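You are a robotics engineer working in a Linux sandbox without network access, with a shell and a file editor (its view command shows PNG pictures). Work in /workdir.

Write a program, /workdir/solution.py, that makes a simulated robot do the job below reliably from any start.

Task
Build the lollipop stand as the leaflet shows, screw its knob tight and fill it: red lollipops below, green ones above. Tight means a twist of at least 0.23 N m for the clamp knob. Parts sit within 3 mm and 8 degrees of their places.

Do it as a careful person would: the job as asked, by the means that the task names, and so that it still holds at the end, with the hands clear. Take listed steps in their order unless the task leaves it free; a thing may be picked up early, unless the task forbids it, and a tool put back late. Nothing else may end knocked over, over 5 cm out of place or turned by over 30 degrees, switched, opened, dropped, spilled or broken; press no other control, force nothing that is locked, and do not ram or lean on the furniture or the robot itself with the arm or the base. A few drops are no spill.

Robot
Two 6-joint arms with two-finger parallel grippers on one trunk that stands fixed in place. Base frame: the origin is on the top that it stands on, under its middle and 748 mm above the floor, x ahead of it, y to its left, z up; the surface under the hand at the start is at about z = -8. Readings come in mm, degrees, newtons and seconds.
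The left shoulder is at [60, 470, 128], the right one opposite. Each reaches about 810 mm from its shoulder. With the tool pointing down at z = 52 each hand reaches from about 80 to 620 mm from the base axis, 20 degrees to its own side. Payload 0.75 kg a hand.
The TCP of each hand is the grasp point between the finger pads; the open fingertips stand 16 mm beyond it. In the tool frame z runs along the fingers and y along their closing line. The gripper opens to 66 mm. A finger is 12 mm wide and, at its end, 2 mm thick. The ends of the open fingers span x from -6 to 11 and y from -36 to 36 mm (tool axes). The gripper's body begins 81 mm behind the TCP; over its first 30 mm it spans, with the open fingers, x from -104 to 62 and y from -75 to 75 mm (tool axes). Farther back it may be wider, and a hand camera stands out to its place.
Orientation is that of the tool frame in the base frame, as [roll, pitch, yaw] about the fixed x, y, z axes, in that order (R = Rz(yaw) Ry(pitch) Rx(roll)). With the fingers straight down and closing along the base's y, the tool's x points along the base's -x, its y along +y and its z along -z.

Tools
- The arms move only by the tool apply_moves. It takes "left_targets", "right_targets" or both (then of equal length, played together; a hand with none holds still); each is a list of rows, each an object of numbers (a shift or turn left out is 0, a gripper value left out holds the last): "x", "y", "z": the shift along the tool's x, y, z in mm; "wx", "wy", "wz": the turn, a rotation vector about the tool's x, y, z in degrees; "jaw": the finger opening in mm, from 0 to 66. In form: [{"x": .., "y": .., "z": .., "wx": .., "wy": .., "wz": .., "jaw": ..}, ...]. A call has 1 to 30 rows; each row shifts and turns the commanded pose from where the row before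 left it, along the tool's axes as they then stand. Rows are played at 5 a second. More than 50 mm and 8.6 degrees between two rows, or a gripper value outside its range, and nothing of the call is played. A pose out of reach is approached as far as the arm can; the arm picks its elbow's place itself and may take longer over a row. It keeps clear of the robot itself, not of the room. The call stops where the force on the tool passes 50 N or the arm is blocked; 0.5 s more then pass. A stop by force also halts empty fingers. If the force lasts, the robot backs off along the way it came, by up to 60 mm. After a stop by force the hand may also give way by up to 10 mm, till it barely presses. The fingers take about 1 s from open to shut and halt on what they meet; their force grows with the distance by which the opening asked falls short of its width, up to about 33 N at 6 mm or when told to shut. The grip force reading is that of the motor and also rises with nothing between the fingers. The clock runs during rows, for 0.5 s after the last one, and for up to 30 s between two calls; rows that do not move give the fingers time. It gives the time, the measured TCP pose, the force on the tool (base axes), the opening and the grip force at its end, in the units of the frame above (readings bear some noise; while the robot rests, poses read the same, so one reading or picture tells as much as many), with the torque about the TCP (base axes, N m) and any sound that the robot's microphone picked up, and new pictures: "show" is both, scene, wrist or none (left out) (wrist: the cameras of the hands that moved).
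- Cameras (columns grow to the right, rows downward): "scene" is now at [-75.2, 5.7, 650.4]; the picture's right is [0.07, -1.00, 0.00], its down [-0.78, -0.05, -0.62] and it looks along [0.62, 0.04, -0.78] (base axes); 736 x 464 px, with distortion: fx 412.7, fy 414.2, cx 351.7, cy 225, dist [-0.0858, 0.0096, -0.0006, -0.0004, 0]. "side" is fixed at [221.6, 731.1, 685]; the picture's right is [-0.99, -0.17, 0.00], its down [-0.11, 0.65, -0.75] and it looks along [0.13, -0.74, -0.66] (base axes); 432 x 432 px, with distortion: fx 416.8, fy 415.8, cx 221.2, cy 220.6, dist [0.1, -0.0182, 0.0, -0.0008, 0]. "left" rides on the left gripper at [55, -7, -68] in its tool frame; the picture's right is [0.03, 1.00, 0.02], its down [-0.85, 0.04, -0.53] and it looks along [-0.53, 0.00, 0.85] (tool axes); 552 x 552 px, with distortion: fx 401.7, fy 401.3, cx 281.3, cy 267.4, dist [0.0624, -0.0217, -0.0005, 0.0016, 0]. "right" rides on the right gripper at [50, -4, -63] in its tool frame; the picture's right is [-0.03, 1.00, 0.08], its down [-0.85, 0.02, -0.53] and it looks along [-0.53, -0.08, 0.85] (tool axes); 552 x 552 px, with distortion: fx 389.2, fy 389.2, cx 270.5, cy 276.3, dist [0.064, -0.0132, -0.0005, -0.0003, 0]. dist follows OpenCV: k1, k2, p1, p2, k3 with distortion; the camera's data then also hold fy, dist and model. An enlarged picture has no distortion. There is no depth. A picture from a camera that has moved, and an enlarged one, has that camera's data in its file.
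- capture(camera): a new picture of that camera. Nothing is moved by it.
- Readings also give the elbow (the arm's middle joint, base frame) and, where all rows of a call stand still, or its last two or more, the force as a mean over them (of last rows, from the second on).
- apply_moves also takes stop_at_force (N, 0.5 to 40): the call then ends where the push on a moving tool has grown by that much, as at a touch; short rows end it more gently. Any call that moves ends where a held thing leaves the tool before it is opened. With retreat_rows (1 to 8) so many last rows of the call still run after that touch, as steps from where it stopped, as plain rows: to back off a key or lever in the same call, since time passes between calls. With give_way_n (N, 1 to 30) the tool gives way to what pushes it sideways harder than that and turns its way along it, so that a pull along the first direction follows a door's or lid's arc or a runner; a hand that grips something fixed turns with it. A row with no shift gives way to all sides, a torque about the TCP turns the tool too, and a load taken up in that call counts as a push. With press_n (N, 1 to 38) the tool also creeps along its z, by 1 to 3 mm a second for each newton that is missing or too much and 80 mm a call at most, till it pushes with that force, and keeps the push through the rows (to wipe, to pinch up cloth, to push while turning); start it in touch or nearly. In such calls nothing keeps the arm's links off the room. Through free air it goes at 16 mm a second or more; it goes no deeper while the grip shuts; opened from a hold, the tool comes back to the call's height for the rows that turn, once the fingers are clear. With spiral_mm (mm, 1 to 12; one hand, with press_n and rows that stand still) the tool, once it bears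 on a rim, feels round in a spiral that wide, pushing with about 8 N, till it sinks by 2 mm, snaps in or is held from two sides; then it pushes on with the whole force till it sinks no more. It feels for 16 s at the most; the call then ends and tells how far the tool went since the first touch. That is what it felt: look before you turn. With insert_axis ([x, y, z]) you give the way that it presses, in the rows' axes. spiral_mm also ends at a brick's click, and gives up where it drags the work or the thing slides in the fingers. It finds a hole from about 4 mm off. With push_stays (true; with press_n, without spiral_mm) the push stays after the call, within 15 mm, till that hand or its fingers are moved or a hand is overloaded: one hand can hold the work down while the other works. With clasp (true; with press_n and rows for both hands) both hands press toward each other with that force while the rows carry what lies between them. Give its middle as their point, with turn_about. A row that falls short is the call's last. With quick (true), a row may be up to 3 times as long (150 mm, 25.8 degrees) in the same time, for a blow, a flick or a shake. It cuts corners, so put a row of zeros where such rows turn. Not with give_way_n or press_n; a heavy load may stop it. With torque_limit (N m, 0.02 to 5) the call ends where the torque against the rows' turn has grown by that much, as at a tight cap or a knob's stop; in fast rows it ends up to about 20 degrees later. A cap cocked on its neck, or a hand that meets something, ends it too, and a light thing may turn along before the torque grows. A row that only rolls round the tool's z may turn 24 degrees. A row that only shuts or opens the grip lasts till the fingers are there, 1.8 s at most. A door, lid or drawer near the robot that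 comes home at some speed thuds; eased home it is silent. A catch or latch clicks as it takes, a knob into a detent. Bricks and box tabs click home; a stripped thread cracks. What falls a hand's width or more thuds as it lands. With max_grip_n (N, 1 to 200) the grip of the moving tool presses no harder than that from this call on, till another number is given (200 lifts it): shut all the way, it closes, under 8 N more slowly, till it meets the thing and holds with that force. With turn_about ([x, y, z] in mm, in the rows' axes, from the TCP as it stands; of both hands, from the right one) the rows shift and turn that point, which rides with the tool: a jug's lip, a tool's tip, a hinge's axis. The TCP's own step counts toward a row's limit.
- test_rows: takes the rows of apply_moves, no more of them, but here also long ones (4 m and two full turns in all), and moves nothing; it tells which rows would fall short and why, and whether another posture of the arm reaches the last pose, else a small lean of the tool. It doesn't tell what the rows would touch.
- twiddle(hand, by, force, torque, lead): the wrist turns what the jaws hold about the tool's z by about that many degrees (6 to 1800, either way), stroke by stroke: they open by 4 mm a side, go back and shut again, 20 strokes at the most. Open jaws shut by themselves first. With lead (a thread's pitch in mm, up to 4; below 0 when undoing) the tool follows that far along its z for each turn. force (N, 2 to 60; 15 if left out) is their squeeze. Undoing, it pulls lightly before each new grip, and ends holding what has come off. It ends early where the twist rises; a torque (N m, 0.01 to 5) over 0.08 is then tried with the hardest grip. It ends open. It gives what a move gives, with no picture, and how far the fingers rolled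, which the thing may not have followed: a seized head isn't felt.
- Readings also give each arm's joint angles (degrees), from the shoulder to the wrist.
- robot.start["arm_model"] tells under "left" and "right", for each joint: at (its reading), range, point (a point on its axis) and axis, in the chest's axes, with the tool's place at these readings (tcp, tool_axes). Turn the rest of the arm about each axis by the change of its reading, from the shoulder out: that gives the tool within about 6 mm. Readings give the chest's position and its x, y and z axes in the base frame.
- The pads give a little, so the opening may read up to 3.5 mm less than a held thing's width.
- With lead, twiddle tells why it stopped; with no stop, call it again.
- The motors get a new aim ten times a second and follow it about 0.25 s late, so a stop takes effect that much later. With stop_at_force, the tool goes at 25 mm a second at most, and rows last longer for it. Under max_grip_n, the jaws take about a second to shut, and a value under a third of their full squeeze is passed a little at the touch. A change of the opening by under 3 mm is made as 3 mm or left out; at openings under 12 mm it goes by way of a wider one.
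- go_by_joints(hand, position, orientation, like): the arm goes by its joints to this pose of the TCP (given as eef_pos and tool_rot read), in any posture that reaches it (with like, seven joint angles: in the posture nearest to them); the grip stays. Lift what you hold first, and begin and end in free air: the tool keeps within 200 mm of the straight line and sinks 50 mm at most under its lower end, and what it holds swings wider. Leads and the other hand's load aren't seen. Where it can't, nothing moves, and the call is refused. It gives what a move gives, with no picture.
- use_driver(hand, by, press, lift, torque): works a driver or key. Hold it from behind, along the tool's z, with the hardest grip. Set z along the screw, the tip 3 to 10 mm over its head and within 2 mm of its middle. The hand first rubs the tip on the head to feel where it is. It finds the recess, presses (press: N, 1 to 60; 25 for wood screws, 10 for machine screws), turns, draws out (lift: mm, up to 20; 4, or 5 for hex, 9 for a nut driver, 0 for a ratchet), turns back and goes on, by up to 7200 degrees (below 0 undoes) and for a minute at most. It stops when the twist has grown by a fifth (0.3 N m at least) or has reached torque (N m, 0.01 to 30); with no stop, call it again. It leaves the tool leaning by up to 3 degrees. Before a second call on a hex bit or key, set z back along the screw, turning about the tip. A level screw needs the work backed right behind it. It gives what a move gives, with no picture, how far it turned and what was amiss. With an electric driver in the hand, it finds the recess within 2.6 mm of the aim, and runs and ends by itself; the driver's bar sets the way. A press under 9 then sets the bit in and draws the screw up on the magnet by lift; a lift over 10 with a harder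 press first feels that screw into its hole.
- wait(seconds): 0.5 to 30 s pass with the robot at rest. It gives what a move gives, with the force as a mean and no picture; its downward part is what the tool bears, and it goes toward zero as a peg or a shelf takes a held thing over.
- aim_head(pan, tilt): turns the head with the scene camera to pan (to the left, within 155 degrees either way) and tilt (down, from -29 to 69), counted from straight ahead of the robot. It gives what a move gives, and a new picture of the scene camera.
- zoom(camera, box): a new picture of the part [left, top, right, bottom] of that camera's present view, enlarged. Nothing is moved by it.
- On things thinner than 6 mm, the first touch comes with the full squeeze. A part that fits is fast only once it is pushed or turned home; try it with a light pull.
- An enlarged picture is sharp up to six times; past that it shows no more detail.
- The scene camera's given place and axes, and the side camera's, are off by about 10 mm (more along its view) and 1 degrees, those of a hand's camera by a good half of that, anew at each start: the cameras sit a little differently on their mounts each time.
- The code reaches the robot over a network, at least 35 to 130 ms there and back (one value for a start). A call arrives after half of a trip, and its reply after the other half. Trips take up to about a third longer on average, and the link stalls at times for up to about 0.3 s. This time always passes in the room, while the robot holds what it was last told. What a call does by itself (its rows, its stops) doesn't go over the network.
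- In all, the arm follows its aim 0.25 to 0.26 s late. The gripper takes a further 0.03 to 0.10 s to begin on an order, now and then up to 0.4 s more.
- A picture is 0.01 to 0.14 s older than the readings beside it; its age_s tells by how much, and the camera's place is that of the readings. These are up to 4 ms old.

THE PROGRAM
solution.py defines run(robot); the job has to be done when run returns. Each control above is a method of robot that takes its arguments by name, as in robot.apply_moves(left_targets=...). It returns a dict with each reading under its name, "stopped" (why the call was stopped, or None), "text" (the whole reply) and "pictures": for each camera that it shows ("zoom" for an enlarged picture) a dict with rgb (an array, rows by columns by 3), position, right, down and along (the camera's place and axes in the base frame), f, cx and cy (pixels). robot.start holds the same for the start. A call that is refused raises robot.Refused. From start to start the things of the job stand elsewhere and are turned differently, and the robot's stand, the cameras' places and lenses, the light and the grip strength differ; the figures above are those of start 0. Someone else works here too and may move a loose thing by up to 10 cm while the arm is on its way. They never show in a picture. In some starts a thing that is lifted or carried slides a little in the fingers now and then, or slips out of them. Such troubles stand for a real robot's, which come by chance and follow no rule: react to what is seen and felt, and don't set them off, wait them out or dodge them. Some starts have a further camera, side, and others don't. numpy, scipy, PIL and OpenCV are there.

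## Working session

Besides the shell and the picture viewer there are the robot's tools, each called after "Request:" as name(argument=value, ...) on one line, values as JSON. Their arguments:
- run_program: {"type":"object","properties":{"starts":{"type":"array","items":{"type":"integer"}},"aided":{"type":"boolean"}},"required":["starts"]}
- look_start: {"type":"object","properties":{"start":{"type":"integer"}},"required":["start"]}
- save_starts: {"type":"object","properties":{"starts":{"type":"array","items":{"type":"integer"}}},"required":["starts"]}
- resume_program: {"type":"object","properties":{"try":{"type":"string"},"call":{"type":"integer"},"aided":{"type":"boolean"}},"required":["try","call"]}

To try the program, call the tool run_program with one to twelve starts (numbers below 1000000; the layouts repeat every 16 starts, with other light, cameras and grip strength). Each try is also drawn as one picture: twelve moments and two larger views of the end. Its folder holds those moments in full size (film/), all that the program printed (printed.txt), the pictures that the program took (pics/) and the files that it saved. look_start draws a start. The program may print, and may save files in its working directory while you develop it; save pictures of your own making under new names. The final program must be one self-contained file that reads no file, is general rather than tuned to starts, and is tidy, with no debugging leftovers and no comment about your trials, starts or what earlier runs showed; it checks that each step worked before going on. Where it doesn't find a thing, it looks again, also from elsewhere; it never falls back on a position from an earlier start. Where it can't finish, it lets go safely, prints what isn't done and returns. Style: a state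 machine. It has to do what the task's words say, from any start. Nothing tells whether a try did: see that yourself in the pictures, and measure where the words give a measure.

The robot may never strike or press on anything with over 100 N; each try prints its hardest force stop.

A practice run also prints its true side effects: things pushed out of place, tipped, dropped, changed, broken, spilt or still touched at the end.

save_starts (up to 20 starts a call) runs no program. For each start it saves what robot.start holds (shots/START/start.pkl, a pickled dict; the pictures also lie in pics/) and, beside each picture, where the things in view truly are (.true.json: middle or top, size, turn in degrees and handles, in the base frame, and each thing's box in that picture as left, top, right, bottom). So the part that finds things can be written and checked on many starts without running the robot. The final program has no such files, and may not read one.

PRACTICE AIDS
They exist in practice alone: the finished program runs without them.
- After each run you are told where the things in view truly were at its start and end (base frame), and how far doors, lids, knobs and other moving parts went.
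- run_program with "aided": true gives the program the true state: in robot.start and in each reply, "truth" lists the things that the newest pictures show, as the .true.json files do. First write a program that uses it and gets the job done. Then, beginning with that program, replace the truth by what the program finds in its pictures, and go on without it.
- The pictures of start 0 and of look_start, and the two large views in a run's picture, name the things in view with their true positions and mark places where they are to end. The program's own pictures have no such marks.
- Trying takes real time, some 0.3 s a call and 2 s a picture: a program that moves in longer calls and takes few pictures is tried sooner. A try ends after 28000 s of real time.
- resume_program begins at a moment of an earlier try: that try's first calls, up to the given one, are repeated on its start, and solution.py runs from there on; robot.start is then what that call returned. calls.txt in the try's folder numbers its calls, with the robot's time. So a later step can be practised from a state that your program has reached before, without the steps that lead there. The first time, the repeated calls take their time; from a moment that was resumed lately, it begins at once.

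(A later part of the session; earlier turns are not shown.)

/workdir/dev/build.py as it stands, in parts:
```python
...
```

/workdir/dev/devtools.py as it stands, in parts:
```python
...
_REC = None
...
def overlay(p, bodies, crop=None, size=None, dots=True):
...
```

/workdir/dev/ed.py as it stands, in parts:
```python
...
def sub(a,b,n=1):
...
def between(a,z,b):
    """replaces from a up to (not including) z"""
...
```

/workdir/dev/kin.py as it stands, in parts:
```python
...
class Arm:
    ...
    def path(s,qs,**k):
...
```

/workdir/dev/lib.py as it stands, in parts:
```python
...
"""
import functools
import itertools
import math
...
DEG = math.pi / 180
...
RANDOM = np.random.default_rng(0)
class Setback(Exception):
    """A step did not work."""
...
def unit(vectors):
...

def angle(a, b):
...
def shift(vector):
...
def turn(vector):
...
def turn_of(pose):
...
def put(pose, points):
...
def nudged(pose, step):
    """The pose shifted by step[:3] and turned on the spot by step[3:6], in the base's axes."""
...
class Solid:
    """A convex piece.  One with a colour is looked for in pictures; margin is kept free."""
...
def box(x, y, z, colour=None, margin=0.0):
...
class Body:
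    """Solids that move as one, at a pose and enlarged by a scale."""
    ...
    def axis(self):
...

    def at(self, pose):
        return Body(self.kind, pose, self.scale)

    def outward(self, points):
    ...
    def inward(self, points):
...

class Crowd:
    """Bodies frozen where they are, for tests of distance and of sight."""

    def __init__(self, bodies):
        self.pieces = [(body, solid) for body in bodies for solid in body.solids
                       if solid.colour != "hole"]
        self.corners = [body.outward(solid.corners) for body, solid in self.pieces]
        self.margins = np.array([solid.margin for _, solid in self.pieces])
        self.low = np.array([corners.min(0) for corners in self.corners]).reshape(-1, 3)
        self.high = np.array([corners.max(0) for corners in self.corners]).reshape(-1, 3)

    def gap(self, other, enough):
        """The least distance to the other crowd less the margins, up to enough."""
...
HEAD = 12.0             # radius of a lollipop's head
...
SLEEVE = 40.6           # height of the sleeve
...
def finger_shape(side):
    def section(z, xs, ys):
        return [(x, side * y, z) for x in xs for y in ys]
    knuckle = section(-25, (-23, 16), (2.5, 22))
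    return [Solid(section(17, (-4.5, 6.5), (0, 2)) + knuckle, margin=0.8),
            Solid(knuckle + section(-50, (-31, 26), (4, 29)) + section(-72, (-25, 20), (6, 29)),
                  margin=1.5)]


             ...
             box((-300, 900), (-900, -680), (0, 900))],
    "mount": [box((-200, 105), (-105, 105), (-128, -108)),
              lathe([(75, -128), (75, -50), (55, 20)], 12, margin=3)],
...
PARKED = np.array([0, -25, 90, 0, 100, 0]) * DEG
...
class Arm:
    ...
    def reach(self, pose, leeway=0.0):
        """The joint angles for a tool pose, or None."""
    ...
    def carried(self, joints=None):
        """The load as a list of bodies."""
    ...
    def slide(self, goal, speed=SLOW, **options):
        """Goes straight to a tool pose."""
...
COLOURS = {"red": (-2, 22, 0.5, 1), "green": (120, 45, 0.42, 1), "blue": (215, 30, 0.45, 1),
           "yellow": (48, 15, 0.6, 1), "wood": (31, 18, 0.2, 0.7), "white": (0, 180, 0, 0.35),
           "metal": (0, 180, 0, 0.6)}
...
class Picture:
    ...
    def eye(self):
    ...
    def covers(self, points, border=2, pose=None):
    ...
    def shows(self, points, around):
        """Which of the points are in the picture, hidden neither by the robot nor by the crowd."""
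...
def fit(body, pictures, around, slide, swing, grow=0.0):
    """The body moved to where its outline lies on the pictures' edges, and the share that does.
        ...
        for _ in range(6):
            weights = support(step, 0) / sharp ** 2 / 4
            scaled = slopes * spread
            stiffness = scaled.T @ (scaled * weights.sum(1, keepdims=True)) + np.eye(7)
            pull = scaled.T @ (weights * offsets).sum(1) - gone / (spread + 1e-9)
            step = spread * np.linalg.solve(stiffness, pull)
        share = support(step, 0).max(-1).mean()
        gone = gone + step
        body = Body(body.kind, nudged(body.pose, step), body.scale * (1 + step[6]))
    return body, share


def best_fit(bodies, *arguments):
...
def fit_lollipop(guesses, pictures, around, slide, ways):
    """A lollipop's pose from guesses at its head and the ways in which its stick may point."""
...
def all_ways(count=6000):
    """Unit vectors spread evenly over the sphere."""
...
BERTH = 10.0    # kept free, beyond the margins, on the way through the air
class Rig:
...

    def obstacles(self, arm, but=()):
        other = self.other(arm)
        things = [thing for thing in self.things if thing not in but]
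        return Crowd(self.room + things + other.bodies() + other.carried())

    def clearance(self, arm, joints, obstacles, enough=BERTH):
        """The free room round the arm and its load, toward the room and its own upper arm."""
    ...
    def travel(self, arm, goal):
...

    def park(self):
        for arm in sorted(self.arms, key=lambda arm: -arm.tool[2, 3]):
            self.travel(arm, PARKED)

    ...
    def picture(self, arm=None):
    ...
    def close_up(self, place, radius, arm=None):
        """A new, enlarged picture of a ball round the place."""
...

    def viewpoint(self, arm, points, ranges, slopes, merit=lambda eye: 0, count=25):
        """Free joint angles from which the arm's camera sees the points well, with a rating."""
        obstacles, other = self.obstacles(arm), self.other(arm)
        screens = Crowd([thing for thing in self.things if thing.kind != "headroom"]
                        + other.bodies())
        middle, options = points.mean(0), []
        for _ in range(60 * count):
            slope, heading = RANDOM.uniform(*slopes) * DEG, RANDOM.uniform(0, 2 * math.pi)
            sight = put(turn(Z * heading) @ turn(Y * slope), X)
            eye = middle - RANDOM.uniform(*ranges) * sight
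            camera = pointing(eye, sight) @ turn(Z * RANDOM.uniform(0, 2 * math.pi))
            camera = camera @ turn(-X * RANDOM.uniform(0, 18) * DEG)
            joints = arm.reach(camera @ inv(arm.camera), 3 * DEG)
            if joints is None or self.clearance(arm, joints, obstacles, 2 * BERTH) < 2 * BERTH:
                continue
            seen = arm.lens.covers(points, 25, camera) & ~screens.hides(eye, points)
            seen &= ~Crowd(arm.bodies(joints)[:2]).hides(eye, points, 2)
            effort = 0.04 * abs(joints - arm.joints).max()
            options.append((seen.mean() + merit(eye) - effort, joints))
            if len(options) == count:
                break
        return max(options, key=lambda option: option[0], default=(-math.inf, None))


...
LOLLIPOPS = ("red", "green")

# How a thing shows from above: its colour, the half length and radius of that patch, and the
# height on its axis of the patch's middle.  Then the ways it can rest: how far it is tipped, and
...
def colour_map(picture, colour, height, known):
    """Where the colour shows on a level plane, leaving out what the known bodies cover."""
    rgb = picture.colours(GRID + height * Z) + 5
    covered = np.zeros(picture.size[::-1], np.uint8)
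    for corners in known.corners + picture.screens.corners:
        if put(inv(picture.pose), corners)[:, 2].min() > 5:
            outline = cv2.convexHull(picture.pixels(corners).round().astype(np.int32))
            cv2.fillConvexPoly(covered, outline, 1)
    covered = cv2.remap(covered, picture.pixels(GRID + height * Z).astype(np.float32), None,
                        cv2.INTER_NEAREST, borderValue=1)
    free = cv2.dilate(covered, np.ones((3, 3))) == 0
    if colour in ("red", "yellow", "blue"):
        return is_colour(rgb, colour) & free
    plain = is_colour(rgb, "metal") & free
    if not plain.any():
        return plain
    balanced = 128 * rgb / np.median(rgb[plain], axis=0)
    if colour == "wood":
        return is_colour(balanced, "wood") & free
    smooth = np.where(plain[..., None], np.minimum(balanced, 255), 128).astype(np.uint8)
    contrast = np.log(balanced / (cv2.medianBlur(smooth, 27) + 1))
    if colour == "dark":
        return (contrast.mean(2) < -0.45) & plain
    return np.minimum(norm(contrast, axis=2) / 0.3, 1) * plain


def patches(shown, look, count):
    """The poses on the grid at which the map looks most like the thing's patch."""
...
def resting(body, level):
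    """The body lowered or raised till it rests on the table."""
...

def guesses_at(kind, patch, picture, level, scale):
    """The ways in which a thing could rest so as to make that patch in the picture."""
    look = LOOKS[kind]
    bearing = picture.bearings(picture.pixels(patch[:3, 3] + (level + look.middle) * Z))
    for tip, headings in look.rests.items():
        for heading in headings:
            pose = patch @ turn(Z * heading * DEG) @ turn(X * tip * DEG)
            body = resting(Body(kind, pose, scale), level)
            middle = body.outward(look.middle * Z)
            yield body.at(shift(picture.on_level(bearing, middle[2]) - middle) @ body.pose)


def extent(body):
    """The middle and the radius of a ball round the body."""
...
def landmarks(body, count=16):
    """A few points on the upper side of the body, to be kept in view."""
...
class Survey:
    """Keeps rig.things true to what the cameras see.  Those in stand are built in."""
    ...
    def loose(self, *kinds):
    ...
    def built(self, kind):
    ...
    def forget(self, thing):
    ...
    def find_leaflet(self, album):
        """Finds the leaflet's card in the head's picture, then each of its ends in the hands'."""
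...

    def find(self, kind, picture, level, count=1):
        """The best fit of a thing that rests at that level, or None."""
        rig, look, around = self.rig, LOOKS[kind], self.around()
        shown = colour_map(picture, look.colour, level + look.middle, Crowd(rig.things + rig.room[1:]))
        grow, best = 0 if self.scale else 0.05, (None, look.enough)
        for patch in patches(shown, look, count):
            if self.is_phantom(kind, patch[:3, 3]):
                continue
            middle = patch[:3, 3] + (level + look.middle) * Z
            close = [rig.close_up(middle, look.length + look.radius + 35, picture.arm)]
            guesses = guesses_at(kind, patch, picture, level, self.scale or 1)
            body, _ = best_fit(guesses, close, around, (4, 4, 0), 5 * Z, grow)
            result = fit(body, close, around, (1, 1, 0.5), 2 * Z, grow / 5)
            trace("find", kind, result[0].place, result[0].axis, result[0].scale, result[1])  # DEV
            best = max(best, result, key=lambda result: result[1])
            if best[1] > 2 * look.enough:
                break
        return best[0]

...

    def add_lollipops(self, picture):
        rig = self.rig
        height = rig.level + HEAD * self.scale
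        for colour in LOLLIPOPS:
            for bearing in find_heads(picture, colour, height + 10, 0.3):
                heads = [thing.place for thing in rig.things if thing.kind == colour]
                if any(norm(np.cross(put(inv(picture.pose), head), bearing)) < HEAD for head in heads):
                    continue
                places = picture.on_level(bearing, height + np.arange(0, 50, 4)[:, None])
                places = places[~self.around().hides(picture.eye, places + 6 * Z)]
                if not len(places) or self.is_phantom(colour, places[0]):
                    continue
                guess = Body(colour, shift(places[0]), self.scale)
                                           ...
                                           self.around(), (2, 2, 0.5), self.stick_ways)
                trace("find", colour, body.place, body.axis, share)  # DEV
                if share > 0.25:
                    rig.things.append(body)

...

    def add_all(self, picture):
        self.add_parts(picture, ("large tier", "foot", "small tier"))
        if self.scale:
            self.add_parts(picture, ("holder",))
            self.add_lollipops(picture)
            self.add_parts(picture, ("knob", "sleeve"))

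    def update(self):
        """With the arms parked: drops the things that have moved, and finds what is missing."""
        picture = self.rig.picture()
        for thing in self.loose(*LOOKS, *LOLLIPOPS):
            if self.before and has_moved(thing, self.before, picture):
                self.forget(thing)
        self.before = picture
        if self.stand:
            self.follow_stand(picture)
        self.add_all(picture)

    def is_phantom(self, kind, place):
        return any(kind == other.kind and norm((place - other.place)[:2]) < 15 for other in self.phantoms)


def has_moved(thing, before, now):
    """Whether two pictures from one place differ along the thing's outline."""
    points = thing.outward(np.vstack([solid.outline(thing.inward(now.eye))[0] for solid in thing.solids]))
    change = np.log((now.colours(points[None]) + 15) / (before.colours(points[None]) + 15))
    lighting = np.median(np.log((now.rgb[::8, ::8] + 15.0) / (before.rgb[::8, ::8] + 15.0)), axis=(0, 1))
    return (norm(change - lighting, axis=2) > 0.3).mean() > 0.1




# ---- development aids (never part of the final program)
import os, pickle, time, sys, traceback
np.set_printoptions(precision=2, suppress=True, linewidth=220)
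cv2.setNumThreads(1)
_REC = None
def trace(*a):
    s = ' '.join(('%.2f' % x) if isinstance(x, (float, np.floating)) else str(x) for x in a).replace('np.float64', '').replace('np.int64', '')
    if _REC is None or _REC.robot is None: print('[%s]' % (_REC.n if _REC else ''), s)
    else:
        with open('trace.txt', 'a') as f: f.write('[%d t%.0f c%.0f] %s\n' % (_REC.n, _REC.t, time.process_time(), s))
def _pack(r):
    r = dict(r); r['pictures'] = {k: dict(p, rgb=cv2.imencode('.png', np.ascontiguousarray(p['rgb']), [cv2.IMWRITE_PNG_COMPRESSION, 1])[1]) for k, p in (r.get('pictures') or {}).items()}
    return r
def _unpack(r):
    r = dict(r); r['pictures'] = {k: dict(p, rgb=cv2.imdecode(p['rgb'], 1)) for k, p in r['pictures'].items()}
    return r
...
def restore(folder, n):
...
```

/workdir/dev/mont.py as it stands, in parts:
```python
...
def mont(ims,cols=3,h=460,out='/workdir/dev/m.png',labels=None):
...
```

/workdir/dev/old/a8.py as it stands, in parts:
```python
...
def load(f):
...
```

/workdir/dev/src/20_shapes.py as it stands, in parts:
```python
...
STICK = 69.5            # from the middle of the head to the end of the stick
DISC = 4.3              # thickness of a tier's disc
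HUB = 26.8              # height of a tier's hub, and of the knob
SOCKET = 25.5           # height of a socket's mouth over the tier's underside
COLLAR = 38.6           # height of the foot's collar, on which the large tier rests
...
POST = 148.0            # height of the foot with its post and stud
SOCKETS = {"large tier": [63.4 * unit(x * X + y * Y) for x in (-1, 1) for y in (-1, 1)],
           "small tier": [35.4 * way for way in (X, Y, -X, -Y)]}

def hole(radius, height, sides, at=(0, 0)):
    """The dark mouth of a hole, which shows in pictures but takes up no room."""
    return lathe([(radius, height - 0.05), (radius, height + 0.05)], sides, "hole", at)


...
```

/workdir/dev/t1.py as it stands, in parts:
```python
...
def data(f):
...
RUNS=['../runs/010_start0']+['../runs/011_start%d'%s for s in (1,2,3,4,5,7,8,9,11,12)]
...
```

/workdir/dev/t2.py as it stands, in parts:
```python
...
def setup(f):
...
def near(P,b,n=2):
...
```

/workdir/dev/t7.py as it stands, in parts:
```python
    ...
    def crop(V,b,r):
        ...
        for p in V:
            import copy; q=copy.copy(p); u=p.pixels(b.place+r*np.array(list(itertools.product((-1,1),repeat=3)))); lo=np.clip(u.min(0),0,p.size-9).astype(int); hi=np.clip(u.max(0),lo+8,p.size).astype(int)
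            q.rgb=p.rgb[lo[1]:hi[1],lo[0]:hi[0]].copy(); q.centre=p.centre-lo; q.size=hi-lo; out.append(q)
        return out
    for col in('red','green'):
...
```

View /workdir/dev/m.png

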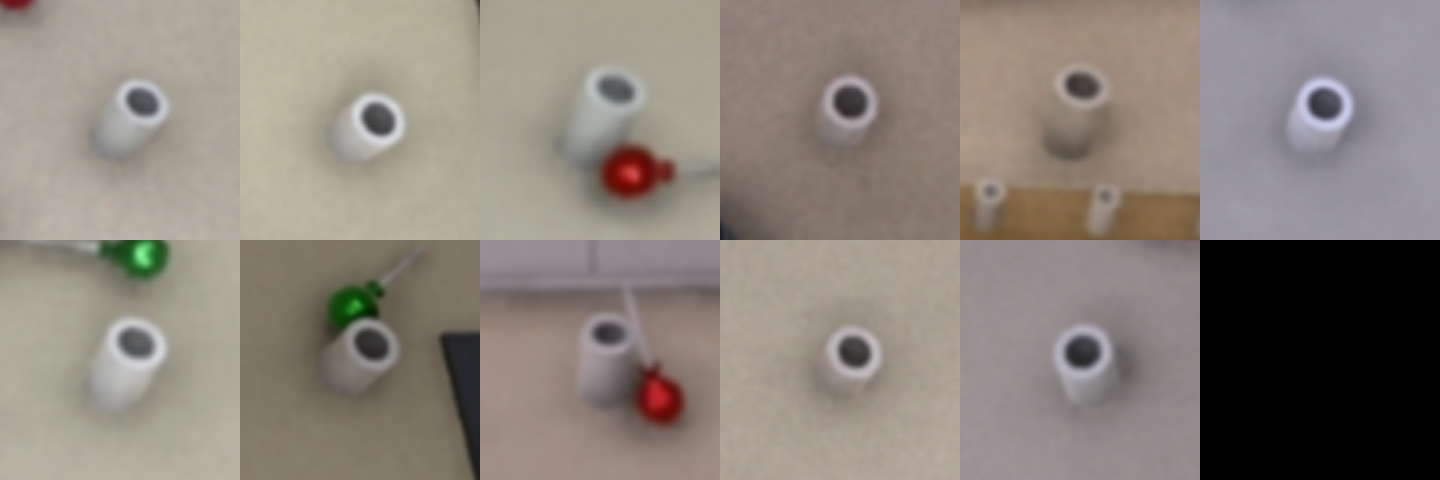

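```bash
cd /workdir/dev; export OMP_NUM_THREADS=1; cp -r src old/src_1030; cat > /tmp/e.py <<'E'
import sys; sys.path.insert(0,'/workdir/dev')
from ed import *
sub("import functools\n","import copy\nimport functools\n")
sub('''    def at(self, pose):
        return Body(self.kind, pose, self.scale)
''','''    def at(self, pose, growth=1.0):
        twin = copy.copy(self)
        twin.pose, twin.scale = pose, self.scale * growth
        return twin
''')
sub("body = Body(body.kind, nudged(body.pose, step), body.scale * (1 + step[6]))","body = body.at(nudged(body.pose, step), 1 + step[6])")
between('class Crowd:','        self.margins =','''def joined(bodies):
    """One body made of all, in the frame of the first."""
    whole = copy.copy(bodies[0])
    whole.solids = [Solid(whole.inward(body.outward(solid.corners)), solid.colour)
                    for body in bodies for solid in body.solids]
    return whole


class Crowd:
    """Bodies frozen where they are, or swept along a vector, for tests of distance and sight."""

    def __init__(self, bodies, sweep=None):
        self.pieces = [(body, solid) for body in bodies for solid in body.solids
                       if solid.colour != "hole"]
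        self.corners = [body.outward(solid.corners) for body, solid in self.pieces]
        if sweep is not None:
            self.corners = [np.vstack([corners, corners + sweep]) for corners in self.corners]
''')
sub('box((-200, 105), (-105, 105), (-128, -108))','box((-200, 108), (-115, 115), (-128, -108))')
between('# How a thing shows from above','CELL = ','''# How a thing shows from above: the colour, half length and radius of its patch, and the height
# on its axis of the patch's middle.  Then the share of its outline that must fit, and the ways
# it can rest: how far it is tipped, and which headings to try, in degrees.
Look = namedtuple("Look", "kind colour length radius middle enough rests")
LOOKS = [
    Look("large tier", "yellow", 0, 75, 4, 0.35, {0: range(0, 90, 10), 180: [0, 30, 60]}),
    Look("foot", "red", 0, 61, 9, 0.3, {0: [0, 30, 60]}),
    Look("small tier", "blue", 0, 45, 5, 0.35, {0: range(0, 90, 15), 180: [0, 30, 60]}),
    Look("holder", "wood", 82, 22, 7, 0.3, {0: [0], 90: [0, 180]}),
    Look("sleeve", "dark", 0, 7.5, SLEEVE, 0.55, {0: [0]}),
    Look("knob", "dark", 0, 17, 13, 0.5, {0: [0], 180: [0], 90: range(0, 360, 30)}),
    Look("sleeve", "odd", 7, 14, SLEEVE / 2, 0.55, {90: range(60, 121, 20)}),
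]
''')
sub("        return (contrast.mean(2) < -0.45) & plain\n","        return np.clip(-contrast.mean(2) / 0.7, -0.3, 1) * plain\n")
sub('''def guesses_at(kind, patch, picture, level, scale):
    """The ways in which a thing could rest so as to make that patch in the picture."""
    look = LOOKS[kind]
''','''def guesses_at(look, patch, picture, level, scale):
    """The ways in which a thing could rest so as to make that patch in the picture."""
''')
sub("resting(Body(kind, pose, scale), level)","resting(Body(look.kind, pose, scale), level)")
between('    def find(self, kind','    def add_lollipops','''    def find(self, look, picture, level):
        """The best fit of a thing that rests at that level, or None."""
        rig, around = self.rig, self.around()
        known = Crowd(rig.things + rig.room[1:])
        shown = colour_map(picture, look.colour, level + look.middle, known)
        grow, best = 0 if self.scale else 0.05, (None, look.enough)
        for patch in patches(shown, look, 4):
            if self.is_phantom(look.kind, patch[:3, 3]):
                continue
            middle = patch[:3, 3] + (level + look.middle) * Z
            close = [rig.close_up(middle, look.length + look.radius + 45, picture.arm)]
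            guesses = guesses_at(look, patch, picture, level, self.scale or 1)
            body, _ = best_fit(guesses, close, around, (4, 4, 0), 5 * Z, grow)
            result = fit(body, close, around, (1, 1, 0.5), 2 * Z, grow / 5)
            trace("find", look.kind, result[0].place, result[0].axis, result[0].scale, result[1])  # DEV
            best = max(best, result, key=lambda result: result[1])
            if best[1] > look.enough + 0.12:
                break
        return best[0]

    def add_parts(self, picture, looks):
        for look in looks:
            known = sum(thing.kind == look.kind for thing in self.rig.things)
            for _ in range(known, 2 if look.kind == "holder" else 1):
                if body := self.find(look, picture, self.rig.level):
                    self.scale = body.scale
                    self.rig.things.append(body)

''')
between('    def add_all(','    def update(','''    def add_all(self, picture):
        """Adds what the picture shows and is not yet known, the plainest things first."""
        self.add_parts(picture, [look for look in LOOKS if look.colour in COLOURS])
        if self.scale:
            self.add_lollipops(picture)
            self.add_parts(picture, [look for look in LOOKS if look.colour not in COLOURS])

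''')
sub("self.loose(*LOOKS, *LOLLIPOPS)","self.loose(*(look.kind for look in LOOKS), *LOLLIPOPS)")
sub("if share > 0.25:\n                    rig.things","if share > 0.33:\n                    rig.things")
E
python3 /tmp/e.py; python3 build.py lib; python3 t10.py
```

```text
t0 s0.998 leaf [ 7. -7.] 0.979 la3/0.76 ~fo4/0.59 sm3/0.70 ~ho5/0.54! ho5/0.78 re3/0.65 re5/0.68 re4/0.71 re5/0.63 gr2/0.66 gr8/0.76 gr3/0.65 gr4/0.66 sl4/0.79 kn5/0.76 6.3
t1 s0.994 la2/0.75 ~fo99/0.54 sm3/0.68 ~ho5/0.51! ho5/0.78 re4/0.68 re5/0.65 re26/0.25 re3/0.63 re9/0.72 gr5/0.60 gr6/0.63 gr7/0.59 gr6/0.54 sl5/0.82 ~kn5/0.56 kn99/0.17! ~kn99/0.17! ~kn99/0.17! 6.1
t2 s0.993 leaf [1. 2.] 1.004 la2/0.75 ~fo2/0.61 sm3/0.62 ~ho4/0.50! ho3/0.78 re3/0.53 re99/0.17 re5/0.53 re24/0.49 re40/0.45 gr3/0.70 gr2/0.65 gr2/0.66 gr2/0.62 ~sl99/0.20 sl3/0.73 ~kn3/0.65 6.3
t3 s0.995 leaf [ 7. -5.] 0.971 la7/0.78 ~fo5/0.59 sm4/0.73 ho7/0.82 ~ho5/0.55 re2/0.69 re7/0.65 re11/0.71 re5/0.66 gr5/0.75 gr3/0.67 gr9/0.70 gr3/0.71 sl4/0.88 kn5/0.77 5.8
t4 s1.000 leaf [7. 0.] 1.005 la3/0.78 ~fo5/0.59 sm4/0.67 ho3/0.75! ~ho5/0.54 re4/0.66 re4/0.66 re6/0.70 re1/0.65 gr7/0.76 gr5/0.71 gr3/0.67 gr4/0.78 sl5/0.81 ~kn5/0.69 5.8
t5 s0.999 leaf [3. 2.] 0.984 la7/0.72 ~fo3/0.52 sm5/0.71 ~ho99/0.59 ho6/0.74! re4/0.65 re4/0.64 re4/0.68 re9/0.68 gr5/0.80 gr5/0.63 gr6/0.56 gr9/0.69 ~sl2/0.65 sl99/0.17 sl99/0.18 sl99/0.18 ~kn2/0.68 5.4
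t7 s0.999 leaf [-3. -0.] 0.977 la10/0.73 ~fo7/0.54 sm7/0.72 ~ho9/0.48! ho9/0.77 re5/0.66 re9/0.78 re9/0.58 re10/0.65 gr7/0.62 gr7/0.65 gr4/0.76 gr11/0.62 sl5/0.86 ~kn7/0.62 5.6
t8 s0.994 leaf [  5. -38.] 1.142 la3/0.74 ~fo4/0.63 ~sm4/0.56 ho4/0.78 ~ho5/0.55 re6/0.69 re8/0.66 re9/0.58 re4/0.68 gr3/0.51 gr8/0.66 gr6/0.67 gr4/0.59 sl3/0.84 ~kn3/0.61 ~kn99/0.25 ~kn99/0.16! ~kn99/0.41! 5.8
t9 s0.996 leaf [ 4. -2.] 0.991 la2/0.74 ~fo2/0.61 sm3/0.68 ho4/0.63! ~ho3/0.53 re6/0.65 re5/0.65 re5/0.62 ~re99/0.17 re2/0.56 gr3/0.62 gr3/0.60 gr5/0.61 gr2/0.70 sl3/0.74 ~kn3/0.53 kn99/0.23! kn99/0.15! ~kn99/0.38! 6.1
11 s0.998 leaf [ 3. -3.] 0.997 la3/0.75 ~fo4/0.58 sm5/0.75 ~ho5/0.53 ~ho4/0.44 re7/0.67 re3/0.68 re8/0.52 re7/0.60 gr4/0.51 gr16/0.49 gr9/0.65 gr10/0.51 ~sl3/0.53 ~sl99/0.20 ~sl99/0.23 ~sl99/0.18 kn6/0.78 sl99/0.28! ~sl99/0.13! ~sl99/0.15! sl99/0.26! 6.4
12 s0.998 leaf [  2. -10.] 0.974 la5/0.74 ~fo5/0.62 sm6/0.73 ho6/0.65! ~ho5/0.54 re6/0.63 re23/0.45 re5/0.62 re7/0.61 gr5/0.65 gr5/0.69 gr4/0.67 gr6/0.44 sl6/0.87 ~kn7/0.60 kn99/0.22! ~kn99/0.06! ~kn99/0.39! 6.3
```

```bash
cd /workdir/dev; export OMP_NUM_THREADS=1; cat > /tmp/e.py <<'E'
import sys; sys.path.insert(0,'/workdir/dev')
from ed import *
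sub('SLEEVE, 0.55, {0: [0]}','SLEEVE, 0.5, {0: [0]}')
sub('13, 0.5, {0: [0], 180','13, 0.48, {0: [0], 180')
sub('SLEEVE / 2, 0.55,','SLEEVE / 2, 0.5,')
sub('section(17, (-4.5, 6.5)','section(16, (-4.5, 6.5)')
sub('''    def obstacles(self, arm, but=()):
        other = self.other(arm)
        things = [thing for thing in self.things if thing not in but]
        return Crowd(self.room + things + other.bodies() + other.carried())
''','''    def obstacles(self, arm, more=()):
        other = self.other(arm)
        return Crowd([*self.room, *self.things, *other.bodies(), *other.carried(), *more])
''')
sub('''    def park(self):''','''    def withdraw(self, arm):
        """Draws a hand out into free air: a load straight up, empty fingers backward."""
        way, obstacles = Z if arm.load else -arm.tool[:3, 2], self.obstacles(arm)
        goal, widest = None, self.clearance(arm, arm.joints, obstacles)
        for length in range(10, 170, 10):
            pose = shift(length * way) @ arm.tool
            joints = arm.reach(pose, -2 * DEG)
            if joints is None or widest >= BERTH:
                break
            room = self.clearance(arm, joints, obstacles)
            if room > widest:
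                goal, widest = pose, room
            elif room < min(widest - 1, 1):
                break
        if goal is not None:
            arm.slide(goal)

    def park(self):''')
sub('''    def viewpoint(self, arm, points, ranges, slopes, merit=lambda eye: 0, count=25):
        """Free joint angles from which the arm's camera sees the points well, with a rating."""
        obstacles, other = self.obstacles(arm), self.other(arm)
        screens = Crowd([thing for thing in self.things if thing.kind != "headroom"]
                        + other.bodies())
''','''    def viewpoint(self, arm, points, ranges, slopes, eyes=(), more=(), count=25):
        """Free joint angles from which the arm's camera sees the points well, with a rating.

        The view should cross those from the other eyes, and keep clear of more bodies."""
        obstacles = self.obstacles(arm, more)
        things = [thing for thing in self.things if thing.kind != "headroom"]
        screens = Crowd([*things, *self.other(arm).bodies(), *more])
''')
sub('''            options.append((seen.mean() + merit(eye) - effort, joints))
''','''            crossing = min([0.8] + [norm(np.cross(sight, unit(middle - other))) for other in eyes])
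            options.append((seen.mean() - (0.8 - crossing) - effort, joints))
''')
between('    def update(self):','    def is_phantom','''    def update(self):
        """With the arms parked: drops the things that have moved, and finds what is missing."""
        picture = self.rig.picture()
        for thing in self.loose(*(look.kind for look in LOOKS), *LOLLIPOPS):
            if self.before and has_moved(thing, self.before, picture):
                self.forget(thing)
        self.before = picture
        if self.stand:
            self.follow_stand(picture)
        self.add_all(picture)

    def follow_stand(self, picture):
        """Finds the stand again, wherever it has been pushed or turned."""
        rig, foot = self.rig, self.stand[0]
        if self.fit_stand([rig.close_up(foot.outward(70 * Z), 120)], [foot.pose]):
            return
        marker = (self.built("large tier") or [foot])[0]
        look = next(look for look in LOOKS if look.kind == marker.kind)
        shown = colour_map(picture, look.colour, marker.place[2] + look.middle, Crowd([]))
        for patch in patches(shown, look, 2):
            pose = shift(rig.level * Z) @ patch
            poses = [pose @ turn(Z * heading * DEG) for heading in range(0, 360, 15)]
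            if self.fit_stand([rig.close_up(put(pose, 70 * Z), 140)], poses, 8):
                return
        raise Setback("the stand is not to be seen upright")

    def fit_stand(self, pictures, poses, slide=3, hidden_by=()):
        """Moves the stand's model to its best fit near those poses, if there is a good one."""
        whole = joined(self.stand)
        around = Crowd([*(thing for thing in self.rig.things if thing not in self.stand), *hidden_by])
        found, share = best_fit([whole.at(pose) for pose in poses], pictures, around,
                                (slide, slide, 0), 3 * Z)
        trace("stand", found.place, found.place - whole.place, turn_of(found.pose @ inv(whole.pose))[2] / DEG, share)  # DEV
        if share > 0.42:
            for part in self.stand:
                part.pose = found.pose @ inv(whole.pose) @ part.pose
        return share > 0.42

    def views(self, arm, points, pictures, ball, slopes, more=()):
        """The pictures, with as many from the arm's camera as make two that cross at the points."""
        around = self.around()
        eyes = [picture.eye for picture in pictures if picture.shows(points, around).mean() > 0.55]
        for _ in range(max(2 - len(eyes), 1)):
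            rating, joints = self.rig.viewpoint(arm, points, (170, 300), slopes, eyes, more)
            trace("view", arm.side, len(eyes), rating)  # DEV
            if rating < 0.3:
                rating, joints = self.rig.viewpoint(arm, points, (170, 480), (10, 85), eyes, more, 50)
            if joints is None:
                raise Setback(f"the {arm.side} hand finds no place to look from")
            self.rig.travel(arm, joints)
            pictures = pictures + [self.rig.close_up(*ball, arm)]
            eyes.append(pictures[-1].eye)
        return pictures

    def refit(self, thing, pictures, slide, swing):
        """The thing fitted anew, and the share that fits.  A stick may have swung far."""
        around = self.around(thing)
        if thing.kind not in LOLLIPOPS:
            return fit(thing, pictures, around, slide, swing)
        ways = all_ways()[angle(all_ways(), -thing.axis) < 10 * np.max(swing) * DEG]
        return fit_lollipop([thing], pictures, around, slide, lambda head: ways)

    def inspect(self, thing):
        """Looks at a loose thing from two sides.  Tells whether it is what it seemed to be."""
        rig, around = self.rig, self.around(thing)
        arm = min(rig.arms, key=lambda arm: norm(arm.shoulder[:3, 3] - thing.place))
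        rig.travel(rig.other(arm), PARKED)
        middle, radius = extent(thing)
        ball = middle, radius + 35
        pictures = self.views(arm, landmarks(thing), [rig.close_up(*ball)], ball, (35, 85))
        if thing.kind in LOLLIPOPS:
            sight = unit(pictures[0].eye - thing.place)
            heights = rig.level + HEAD * self.scale + np.arange(0, 50, 6) - thing.place[2]
            guesses = [thing.at(shift(sight * height / sight[2]) @ thing.pose)
                       for height in (0, *heights)]
            found, share = fit_lollipop(guesses, pictures, around, 2, self.stick_ways)
        else:
            headings = range(0, 90, 10) if thing.kind == "foot" else [0]
            guesses = [thing.at(thing.pose @ turn(Z * heading * DEG)) for heading in headings]
            found, share = best_fit(guesses, pictures, around, (2, 2, 0), 3 * Z)
        trace("inspect", thing.kind, found.place, found.place - thing.place, found.axis, angle(found.axis, thing.axis) / DEG, turn_of(found.pose)[2] / DEG, share)  # DEV
        show("inspect", pictures, [found])  # DEV
        if share < 0.35:
            self.forget(thing)
            self.phantoms.append(thing)
            return False
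        thing.pose = found.pose
        return True

''')
E
python3 /tmp/e.py
cat > src/80_planner.py <<'E'
# ---------------------------------------------------------------------------- planning

BITE = 9.0      # how far beyond the TCP the fingers hold a thing
BACK = 55.0     # length of the straight way on which open fingers come and go
HOVER = 20.0    # how far over the post or socket a load is looked at

# Where on its axis a thing is gripped and how wide it is there.  Then, in degrees: how far it is
# tipped when it lies on the table, the tool's headings and tilts to try, and the step in which
# the thing may be turned about its own axis.
Grip = namedtuple("Grip", "height width tip headings tilts spin")
GRIPS = {
    "large tier": Grip(18.5, 30.2, 0, range(0, 90, 15), (35, 28, 42, 15, 0), 90),
    "small tier": Grip(18.5, 30.2, 0, (45, 30, 60, 0), (0, 15, 30, 42), 90),
    "sleeve": Grip(27, 27.0, 0, [0], (0, 15, 30, 45, 60, 90), 15),
    "knob": Grip(14, 29.6, 0, [0], (0, 15, 30, 45, 60, 90, 135), 15),
    **dict.fromkeys(LOLLIPOPS, Grip(0, 2 * HEAD, 81, (0, 18, -18, 36, -36),
                                    (38, 28, 47, 15, 0, -15, -30, -45), 15)),
}

# A seat is a place in the frame of the part that bears it, and how deep a thing goes in there.
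Seat = namedtuple("Seat", "bearer place depth")
# A site is a thing's pose, and the shifts that lead from it into free air.
Site = namedtuple("Site", "pose way seat", defaults=[None])
# A move takes or leaves a thing at a site.
Move = namedtuple("Move", "cost arm hold site tool opening")


def holds(thing):
    """The poses that the thing can have in the tool frame, the likeliest first."""
    grip = GRIPS[thing.kind]
    return [inv(shift(Z * grip.height * thing.scale) @ turn(-Y * grip.tip * DEG)
                @ turn(Z * heading * DEG) @ turn(Y * (180 + tilt) * DEG) @ turn(Z * flip)
                @ shift(-BITE * Z))
            for tilt in grip.tilts for heading in grip.headings for flip in (0, math.pi)]


def width(thing):
    return GRIPS[thing.kind].width * thing.scale


def seated(seat):
    return seat.bearer.pose @ shift(seat.place * seat.bearer.scale)


def cheapest(moves):
    return min(filter(None, moves), key=lambda move: move.cost, default=None)


def tightness(room, enough):
    return max(1 - room / enough, 0) ** 2


class Planner:
    """Finds how one thing can be taken, and how it can be brought to a seat or laid down."""

    def __init__(self, rig, thing, seats=()):
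        self.rig, self.thing = rig, thing
        self.others = rig.room[1:] + [other for other in rig.things if other is not thing]
        self.obstacles = {arm: Crowd(self.others + rig.other(arm).bodies(PARKED))
                          for arm in rig.arms}
        self.grips = [(arm, hold) for hold in holds(thing) for arm in rig.arms]
        self.goals = [Site(seated(seat), [(seat.depth + HOVER) * Z], seat) for seat in seats]
        self.mounts = {}

    def rate(self, arm, hold, site):
        """The move at the site with that hold, or None if the arm cannot make it."""
        tool, path = site.pose @ inv(hold), []
        if tool[2, 2] > 0:
            return None
        for step in (0 * Z, -BACK * tool[:3, 2], *site.way, site.way[-1] / 2):
            path.append(arm.reach(shift(step) @ tool, 2 * DEG))
            if path[-1] is None or abs(path[-1] - path[0]).max() > 50 * DEG:
                return None
        strain = 0.7 * tightness(min(map(arm.leeway, path)), 14 * DEG)
        beneath, moves = Crowd([self.thing.at(site.pose), self.rig.table]), []
        for spare, cost in ((18, strain), (9, strain + 0.15)):
            opening = width(self.thing) + spare
            hand = Crowd(arm.bodies(path[0], opening)[:4], -BACK * tool[:3, 2])
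            own = hand.gap(beneath, 3)
            room = hand.gap(self.obstacles[arm], 7) if own > 0.2 else 0
            if room > 0.2:
                cost += 0.4 * tightness(own, 3) + tightness(room, 7)
                moves.append(Move(cost, arm, hold, site, tool, opening))
            if room == 7:
                break
        if not moves:
            return None
        *limbs, upper_arm = arm.bodies(path[0], width(self.thing))
        room = Crowd(limbs[:4]).gap(Crowd([upper_arm]), 7)
        for a, b in zip([0 * Z, *site.way], site.way):
            swept = Crowd([limb.at(shift(a) @ limb.pose) for limb in limbs], b - a)
            room = swept.gap(self.obstacles[arm], room)
        move = cheapest(moves)
        return move._replace(cost=move.cost + tightness(room, 7)) if room > 0.2 else None

    def best(self, arm, hold, sites):
        """The cheapest move at any of the sites, with the thing turned about its axis at will."""
        best = None
        for site, spin in itertools.product(sites, range(0, 360, GRIPS[self.thing.kind].spin)):
            turned = site._replace(pose=site.pose @ turn(Z * spin * DEG))
            best = cheapest([best, self.rate(arm, hold, turned)])
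            if best and best.cost < 0.05:
                break
        return best

    def mount(self, number):
        """The move that brings the thing to a seat with the grip of that number."""
        if number not in self.mounts:
            arm, hold = self.grips[number]
            screws = self.thing.kind != "knob" or hold[2, 2] < -0.999
            self.mounts[number] = self.best(arm, hold, self.goals) if screws else None
        return self.mounts[number]

    def options(self, site):
        """The moves that take the thing at the site, and the cheapest pair that mounts it."""
        takes, best, least = [], None, math.inf
        for number, (arm, hold) in enumerate(self.grips):
            if take := self.best(arm, hold, [site]):
                takes.append(take)
                mount = take.cost < least and self.mount(number)
                if mount and take.cost + mount.cost < least:
                    best, least = (take, mount), take.cost + mount.cost
            if least < 0.25:
                break
        return sorted(takes, key=lambda take: take.cost), best, least

    def way_out(self):
        """Straight up, or first out from under whatever cannot be moved."""
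        fixed = Crowd([other for other in self.others if other.kind not in LOLLIPOPS])
        for length, heading in itertools.product((0, 15, 30, 45, 60), range(0, 360, 30)):
            aside = put(turn(Z * heading * DEG), length * X)
            raised = self.thing.at(shift(aside + 6 * Z) @ self.thing.pose)
            if Crowd([raised], 45 * Z).gap(fixed, 7) > min(length / 3, 6) - 0.01:
                return [aside + Z, aside + 50 * Z] if length else [50 * Z]
        return [50 * Z]

    def spots(self, count=400):
        """Sites on the table with free room round them, first near its middle."""
        others, kind = Crowd(self.others), self.thing.kind
        tips = [0, 0, 90] if kind in ("sleeve", "knob") else [GRIPS[kind].tip]
        for ease in np.linspace(0, 1, count):
            place = [240, 0, 0] + RANDOM.uniform(-1, 1, 3) * (170, 200 + 200 * ease, 0)
            pose = turn(Z * RANDOM.uniform(0, 2 * math.pi)) @ turn(Y * RANDOM.choice(tips) * DEG)
            body = resting(self.thing.at(shift(place) @ pose), self.rig.level)
            room = 55 - 35 * ease
            if Crowd([body], 200 * Z).gap(others, room) >= room:
                yield Site(body.pose, [40 * Z])

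    def lay(self, arm, hold):
        """A move that lays the thing down as it is held, or None."""
        moves = filter(None, (self.best(arm, hold, [site]) for site in self.spots()))
        return cheapest(itertools.islice(moves, 6))

    def plan(self):
        """A move that takes the thing, and one that mounts it or else lays it down better."""
        takes, direct, cost = self.options(Site(self.thing.pose, self.way_out()))
        if not takes:
            raise Setback(f"no hand can take the {self.thing.kind} where it lies")
        best, least, tried = direct, cost - 0.5, 0
        for site in self.spots():
            if least < takes[0].cost + 0.3 + 0.05 * tried:
                break
            for take in takes[:5]:
                if lay := self.best(take.arm, take.hold, [site]):
                    onward = min(self.options(site)[2], 4 - site.pose[2, 2]) if self.goals else 0
                    if take.cost + lay.cost + onward < least:
                        best, least = (take, lay), take.cost + lay.cost + onward
                    tried += 1
                    break
        if best is None:
            raise Setback(f"there is no place for the {self.thing.kind}")
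        trace("plan", self.thing.kind, "takes", len(takes), "direct", cost, "tried", tried, *[(m.arm.side, round(m.cost, 2), m.site.pose[:3, 3].round(), m.tool[:3, 2]) for m in best], "stick", best[0].hold[:3, 2], "way", *best[0].site.way)  # DEV
        return best


E
cat >> devtools.py <<'E'
def show(name, pictures, bodies, ball=None):
    if _REC is None: return
    c, r = ball or extent(joined(bodies)); r += 12
    ims = [overlay(p, bodies, (c, r), 520) for p in pictures]
    d = 'dbg' if _REC.robot is not None else '/workdir/dev/dbg'
    os.makedirs(d, exist_ok=True)
    im = np.hstack(ims); cv2.putText(im, '%d %s' % (_REC.n, name), (5, 18), 0, 0.6, (255, 0, 255), 2)
    cv2.imwrite('%s/%04d_%s.jpg' % (d, _REC.n, name), im, [cv2.IMWRITE_JPEG_QUALITY, 92])
E
python3 build.py lib
cat > t13.py <<'E'
# offline surveys -> pickles
from t2 import *
for f in RUNS:
    rig,P,T,B,ns=setup(f); PA=pictures(f,rig,1); S=[p for p in P if p.name=='capture' and not p.arm][0]
    Zs=[p for p in PA if p.name=='zoom']
    def close(place,r,arm=None):
        pts=place+.7*r*np.array([X,-X,Y,-Y]); z=[p for p in Zs if p.covers(pts).all()]
        return max(z,key=lambda p:p.focal[0]) if z else S
    rig.picture=lambda arm=None:S; rig.close_up=close
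    s=Survey(rig); s.find_leaflet([p for p in PA if p.arm]); s.update()
    pickle.dump([(b.kind,b.pose,b.scale) for b in rig.things],open(f+'/things.pkl','wb'))
    print(f,len(rig.things),Zs[0].size,Zs[-1].size)
E
python3 t13.py
```

```text
../runs/010_start0 16 [736 461] [736 461]
../runs/011_start1 16 [736 461] [736 461]
../runs/011_start2 16 [736 461] [736 461]
../runs/011_start3 16 [736 461] [736 461]
../runs/011_start4 16 [736 461] [736 461]
../runs/011_start5 16 [736 461] [736 461]
../runs/011_start7 16 [736 461] [736 461]
../runs/011_start8 16 [736 461] [736 461]
../runs/011_start9 16 [736 461] [736 461]
../runs/011_start11 16 [736 461] [736 461]
../runs/011_start12 16 [736 461] [736 461]
```

```bash
cd /workdir/dev; export OMP_NUM_THREADS=1; cat > /tmp/e.py <<'E'
import sys; sys.path.insert(0,'/workdir/dev')
from ed import *
sub('''def seated(seat):''','''def free_seats(kind, stand):
    """Where on the stand a thing of that kind belongs."""
    if kind in STACK:
        return [Seat(stand[0], STACK[kind] * Z, (POST - STACK[kind]) * stand[0].scale)]
    tier = next(part for part in stand if part.kind == BEARERS[kind])
    seats = [Seat(tier, place + (DISC + STICK) * Z, (SOCKET - DISC) * tier.scale)
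             for place in SOCKETS[tier.kind]]
    return [seat for seat in seats
            if all(norm(part.place - seated(seat)[:3, 3]) > HEAD for part in stand)]


def seated(seat):''')
sub('''

def hole(radius''','''STACK = {"large tier": COLLAR, "sleeve": COLLAR + HUB, "small tier": COLLAR + HUB + SLEEVE,
         "knob": COLLAR + 2 * HUB + SLEEVE}
BEARERS = {"red": "large tier", "green": "small tier"}


def hole(radius''')
E
python3 /tmp/e.py; sed -n 10,20p src/20_shapes.py
python3 build.py lib
cat > t14.py <<'E'
from t1 import *
import sys
for f in RUNS[int(sys.argv[1])::int(sys.argv[2])]:
    ns=data(f); rig=restore(f,ns[1]); rig.room=[rig.table,Body('room',np.eye(4))]+[Body('mount',a.shoulder) for a in rig.arms]
    rig.things=[Body(*x) for x in pickle.load(open(f+'/things.pkl','rb'))]
    stand=[b for b in rig.things if b.kind=='foot']; o=[]; t0=time.time()
    for kind in ['large tier','sleeve','small tier','knob']+4*['red']+4*['green']:
        th=[b for b in rig.things if b.kind==kind and b not in stand][0]; s=kind[:2]+':'; t=time.time()
        for k in range(4):
            try: take,leave=Planner(rig,th,free_seats(kind,stand)).plan()
            except Setback as e:
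                s+='FAIL(%s %s %s)'%(str(e)[:9],th.place.round(),th.axis); th.pose=seated(free_seats(kind,stand)[0]); break
            th.pose=leave.site.pose; s+='%s%.1f/%.1f'%(take.arm.side[0].upper(),take.cost,leave.cost)+('~' if len(take.site.way)>1 else '')
            if leave.site.seat: break
        stand.append(th); o.append(s+'(%.0f)'%(time.time()-t))
    print(f[-2:],*o,'%.0f'%(time.time()-t0),flush=True)
E
timeout 560 python3 t14.py 0 2 > /tmp/a & timeout 560 python3 t14.py 1 2; wait; cat /tmp/a
```

```text
POST = 148.0            # height of the foot with its post and stud
SOCKETS = {"large tier": [63.4 * unit(x * X + y * Y) for x in (-1, 1) for y in (-1, 1)],
           "small tier": [35.4 * way for way in (X, Y, -X, -Y)]}
STACK = {"large tier": COLLAR, "sleeve": COLLAR + HUB, "small tier": COLLAR + HUB + SLEEVE,
         "knob": COLLAR + 2 * HUB + SLEEVE}
BEARERS = {"red": "large tier", "green": "small tier"}


def hole(radius, height, sides, at=(0, 0)):
    """The dark mouth of a hole, which shows in pictures but takes up no room."""
    return lathe([(radius, height - 0.05), (radius, height + 0.05)], sides, "hole", at)
t1 la:L0.0/0.0(0) sl:R0.0/0.0(0) sm:L0.0/0.0(0) kn:R0.0/0.0L0.0/0.0(0) re:L0.0/0.0(0) re:R0.1/0.0(0) re:R0.2/0.0L0.0/0.0(2) re:L0.1/0.1(0) gr:L0.0/0.0(0) gr:FAIL(no hand c [429. 244.   5.] [ 0.99 -0.02  0.16])(1) gr:L0.2/0.0(0) gr:L0.2/0.0R0.1/0.3(2) 6
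t3 la:L0.0/0.1(0) sl:L0.0/0.0(0) sm:R0.0/0.0(0) kn:R0.0/0.1(0) re:R0.4/0.2(1) re:FAIL(no hand c [309.  -7.   6.] [-0.9  -0.44  0.03])(1) re:L0.1/0.0(0) re:L0.0/0.0R0.2/0.0(2) gr:L0.2/0.0(1) gr:R0.0/0.0(0) gr:L0.1/0.0(0) gr:R0.0/0.0(0) 4
t5 la:L0.0/0.0(0) sl:L0.0/0.0(0) sm:L0.0/0.0(0) kn:L0.0/0.0(0) re:R0.0/0.0(0) re:FAIL(no hand c [346. 111.   8.] [ 0.83  0.56 -0.03])(1) re:L0.0/0.1L0.0/0.0(1) re:FAIL(no hand c [397. 455.   8.] [-0.58 -0.81 -0.02])(1) gr:L0.1/0.0(0) gr:R0.1/0.0L0.2/0.0(0) gr:L0.1/0.0(0) gr:L0.0/0.5(0) 3
t8 la:L0.0/0.0(0) sl:R0.0/0.0(0) sm:R0.0/0.0(0) kn:R0.0/0.0(0) re:R0.0/0.0(0) re:R0.1/0.0(0) re:FAIL(no hand c [445.  67.   6.] [0.99 0.11 0.13])(1) re:R0.0/0.0L0.0/0.0(0) gr:R0.1/0.0(0) gr:L1.9/0.0L0.0/0.0(0) gr:L0.0/0.0L0.0/0.0(0) gr:R0.8/0.0R0.1/0.0(1) 2
11 la:L0.0/0.0(0) sl:R0.0/0.0(0) sm:R0.0/0.0(0) kn:R0.0/0.0(0) re:L0.1/0.0(0) re:R0.1/0.0(0) re:FAIL(no hand c [468.  78.   5.] [-0.66  0.74  0.15])(1) re:R0.0/0.0(0) gr:FAIL(no hand c [440.  75.   5.] [-0.01 -0.54 -0.84])(0) gr:FAIL(no hand c [424.  92.   5.] [-0.1  -0.14 -0.99])(0) gr:R0.6/0.0(1) gr:R0.1/0.0(0) 3
t0 la:L0.0/0.0(0) sl:R0.0/0.1(0) sm:L0.2/0.0(0) kn:R0.0/0.0L0.0/0.0(0) re:R0.0/0.0(0) re:FAIL(no hand c [420.  90.   3.] [ 0.99 -0.03  0.12])(1) re:L0.5/0.0(0) re:R0.1/0.5(1) gr:R0.0/0.0(0) gr:L0.0/0.0(0) gr:L0.2/0.0(0) gr:L0.0/0.1R0.0/0.1(0) 3
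t2 la:L0.0/0.0(0) sl:R0.0/0.0(0) sm:R0.0/0.0(0) kn:R0.0/0.0(0) re:R0.0/0.1L0.1/0.0(1) re:R0.2/0.0(0) re:FAIL(no hand c [562. 117.  11.] [ 0.01  0.73 -0.69])(0) re:L0.0/0.0L0.0/0.0(0) gr:R0.2/0.0(1) gr:R0.0/0.0(0) gr:L0.4/0.4L0.0/0.0(1) gr:L0.4/0.0R0.2/0.0(2) 5
t4 la:L0.0/0.0(0) sl:R0.0/0.0(0) sm:R0.0/0.1(0) kn:R0.0/0.0L0.0/0.0(0) re:L0.1/0.0(1) re:R0.7/0.0R0.0/0.0(1) re:R0.2/0.0(0) re:L0.0/0.0(0) gr:R0.2/0.0(0) gr:L0.0/0.0(0) gr:L0.1/0.0(0) gr:L0.1/0.0(0) 2
t7 la:L0.0/0.0(0) sl:R0.0/0.0(0) sm:L0.2/0.0(0) kn:R0.0/0.0L0.0/0.0(0) re:R0.0/0.0(0) re:L0.1/0.0(0) re:L0.7/0.0(1) re:L0.0/0.0L0.0/0.0(1) gr:L0.0/0.0L0.0/0.0(1) gr:FAIL(no hand c [338. 122.   8.] [-0.52  0.83  0.18])(1) gr:R0.0/0.0(0) gr:L0.1/0.1(0) 3
t9 la:L0.0/0.1(0) sl:R0.0/0.0(0) sm:L0.2/0.0(0) kn:R0.0/0.0L0.0/0.0(0) re:R0.2/0.0(0) re:L0.0/0.0(0) re:R0.2/0.0(0) re:R0.0/0.2L0.0/0.0(2) gr:L0.0/0.0(0) gr:R0.2/0.1L0.1/0.0(1) gr:R0.0/0.0(0) gr:L0.0/0.0L0.2/0.0(1) 5
12 la:L0.0/0.0(0) sl:L0.0/0.0(0) sm:R0.0/0.0(0) kn:R0.0/0.0L0.0/0.0(0) re:R0.1/0.0(0) re:FAIL(no hand c [ 387. -182.    6.] [ 0.06 -0.39 -0.92])(0) re:L0.0/0.0L0.1/0.0(1) re:R0.3/0.0R0.0/0.0(1) gr:R0.0/0.0(0) gr:R0.1/0.0(0) gr:R0.0/0.0(0) gr:L0.2/0.0(0) 2
```

```bash
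cd /workdir/dev; export OMP_NUM_THREADS=1; cat > t12.py <<'E'
from t2 import *
ims=[]
F={'t1':[(429,244)],'t3':[(309,-7)],'t5':[(346,111),(397,455)],'t8':[(445,67)],'11':[(450,78)],'t2':[(562,117)],'t7':[(338,122)],'12':[(387,-182)]}
for f in RUNS:
    if f[-2:] not in F: continue
    rig,P,T,B,ns=setup(f); th=[Body(*x) for x in pickle.load(open(f+'/things.pkl','rb'))]
    for xy in F[f[-2:]]:
        b=Body('red',shift([*xy,8]))
        ims+=[overlay(p,th,(b.place,70),300) for p in near(P,b)]
mont(ims,6,300)
E
python3 t12.py
```

```text
(no output)
```

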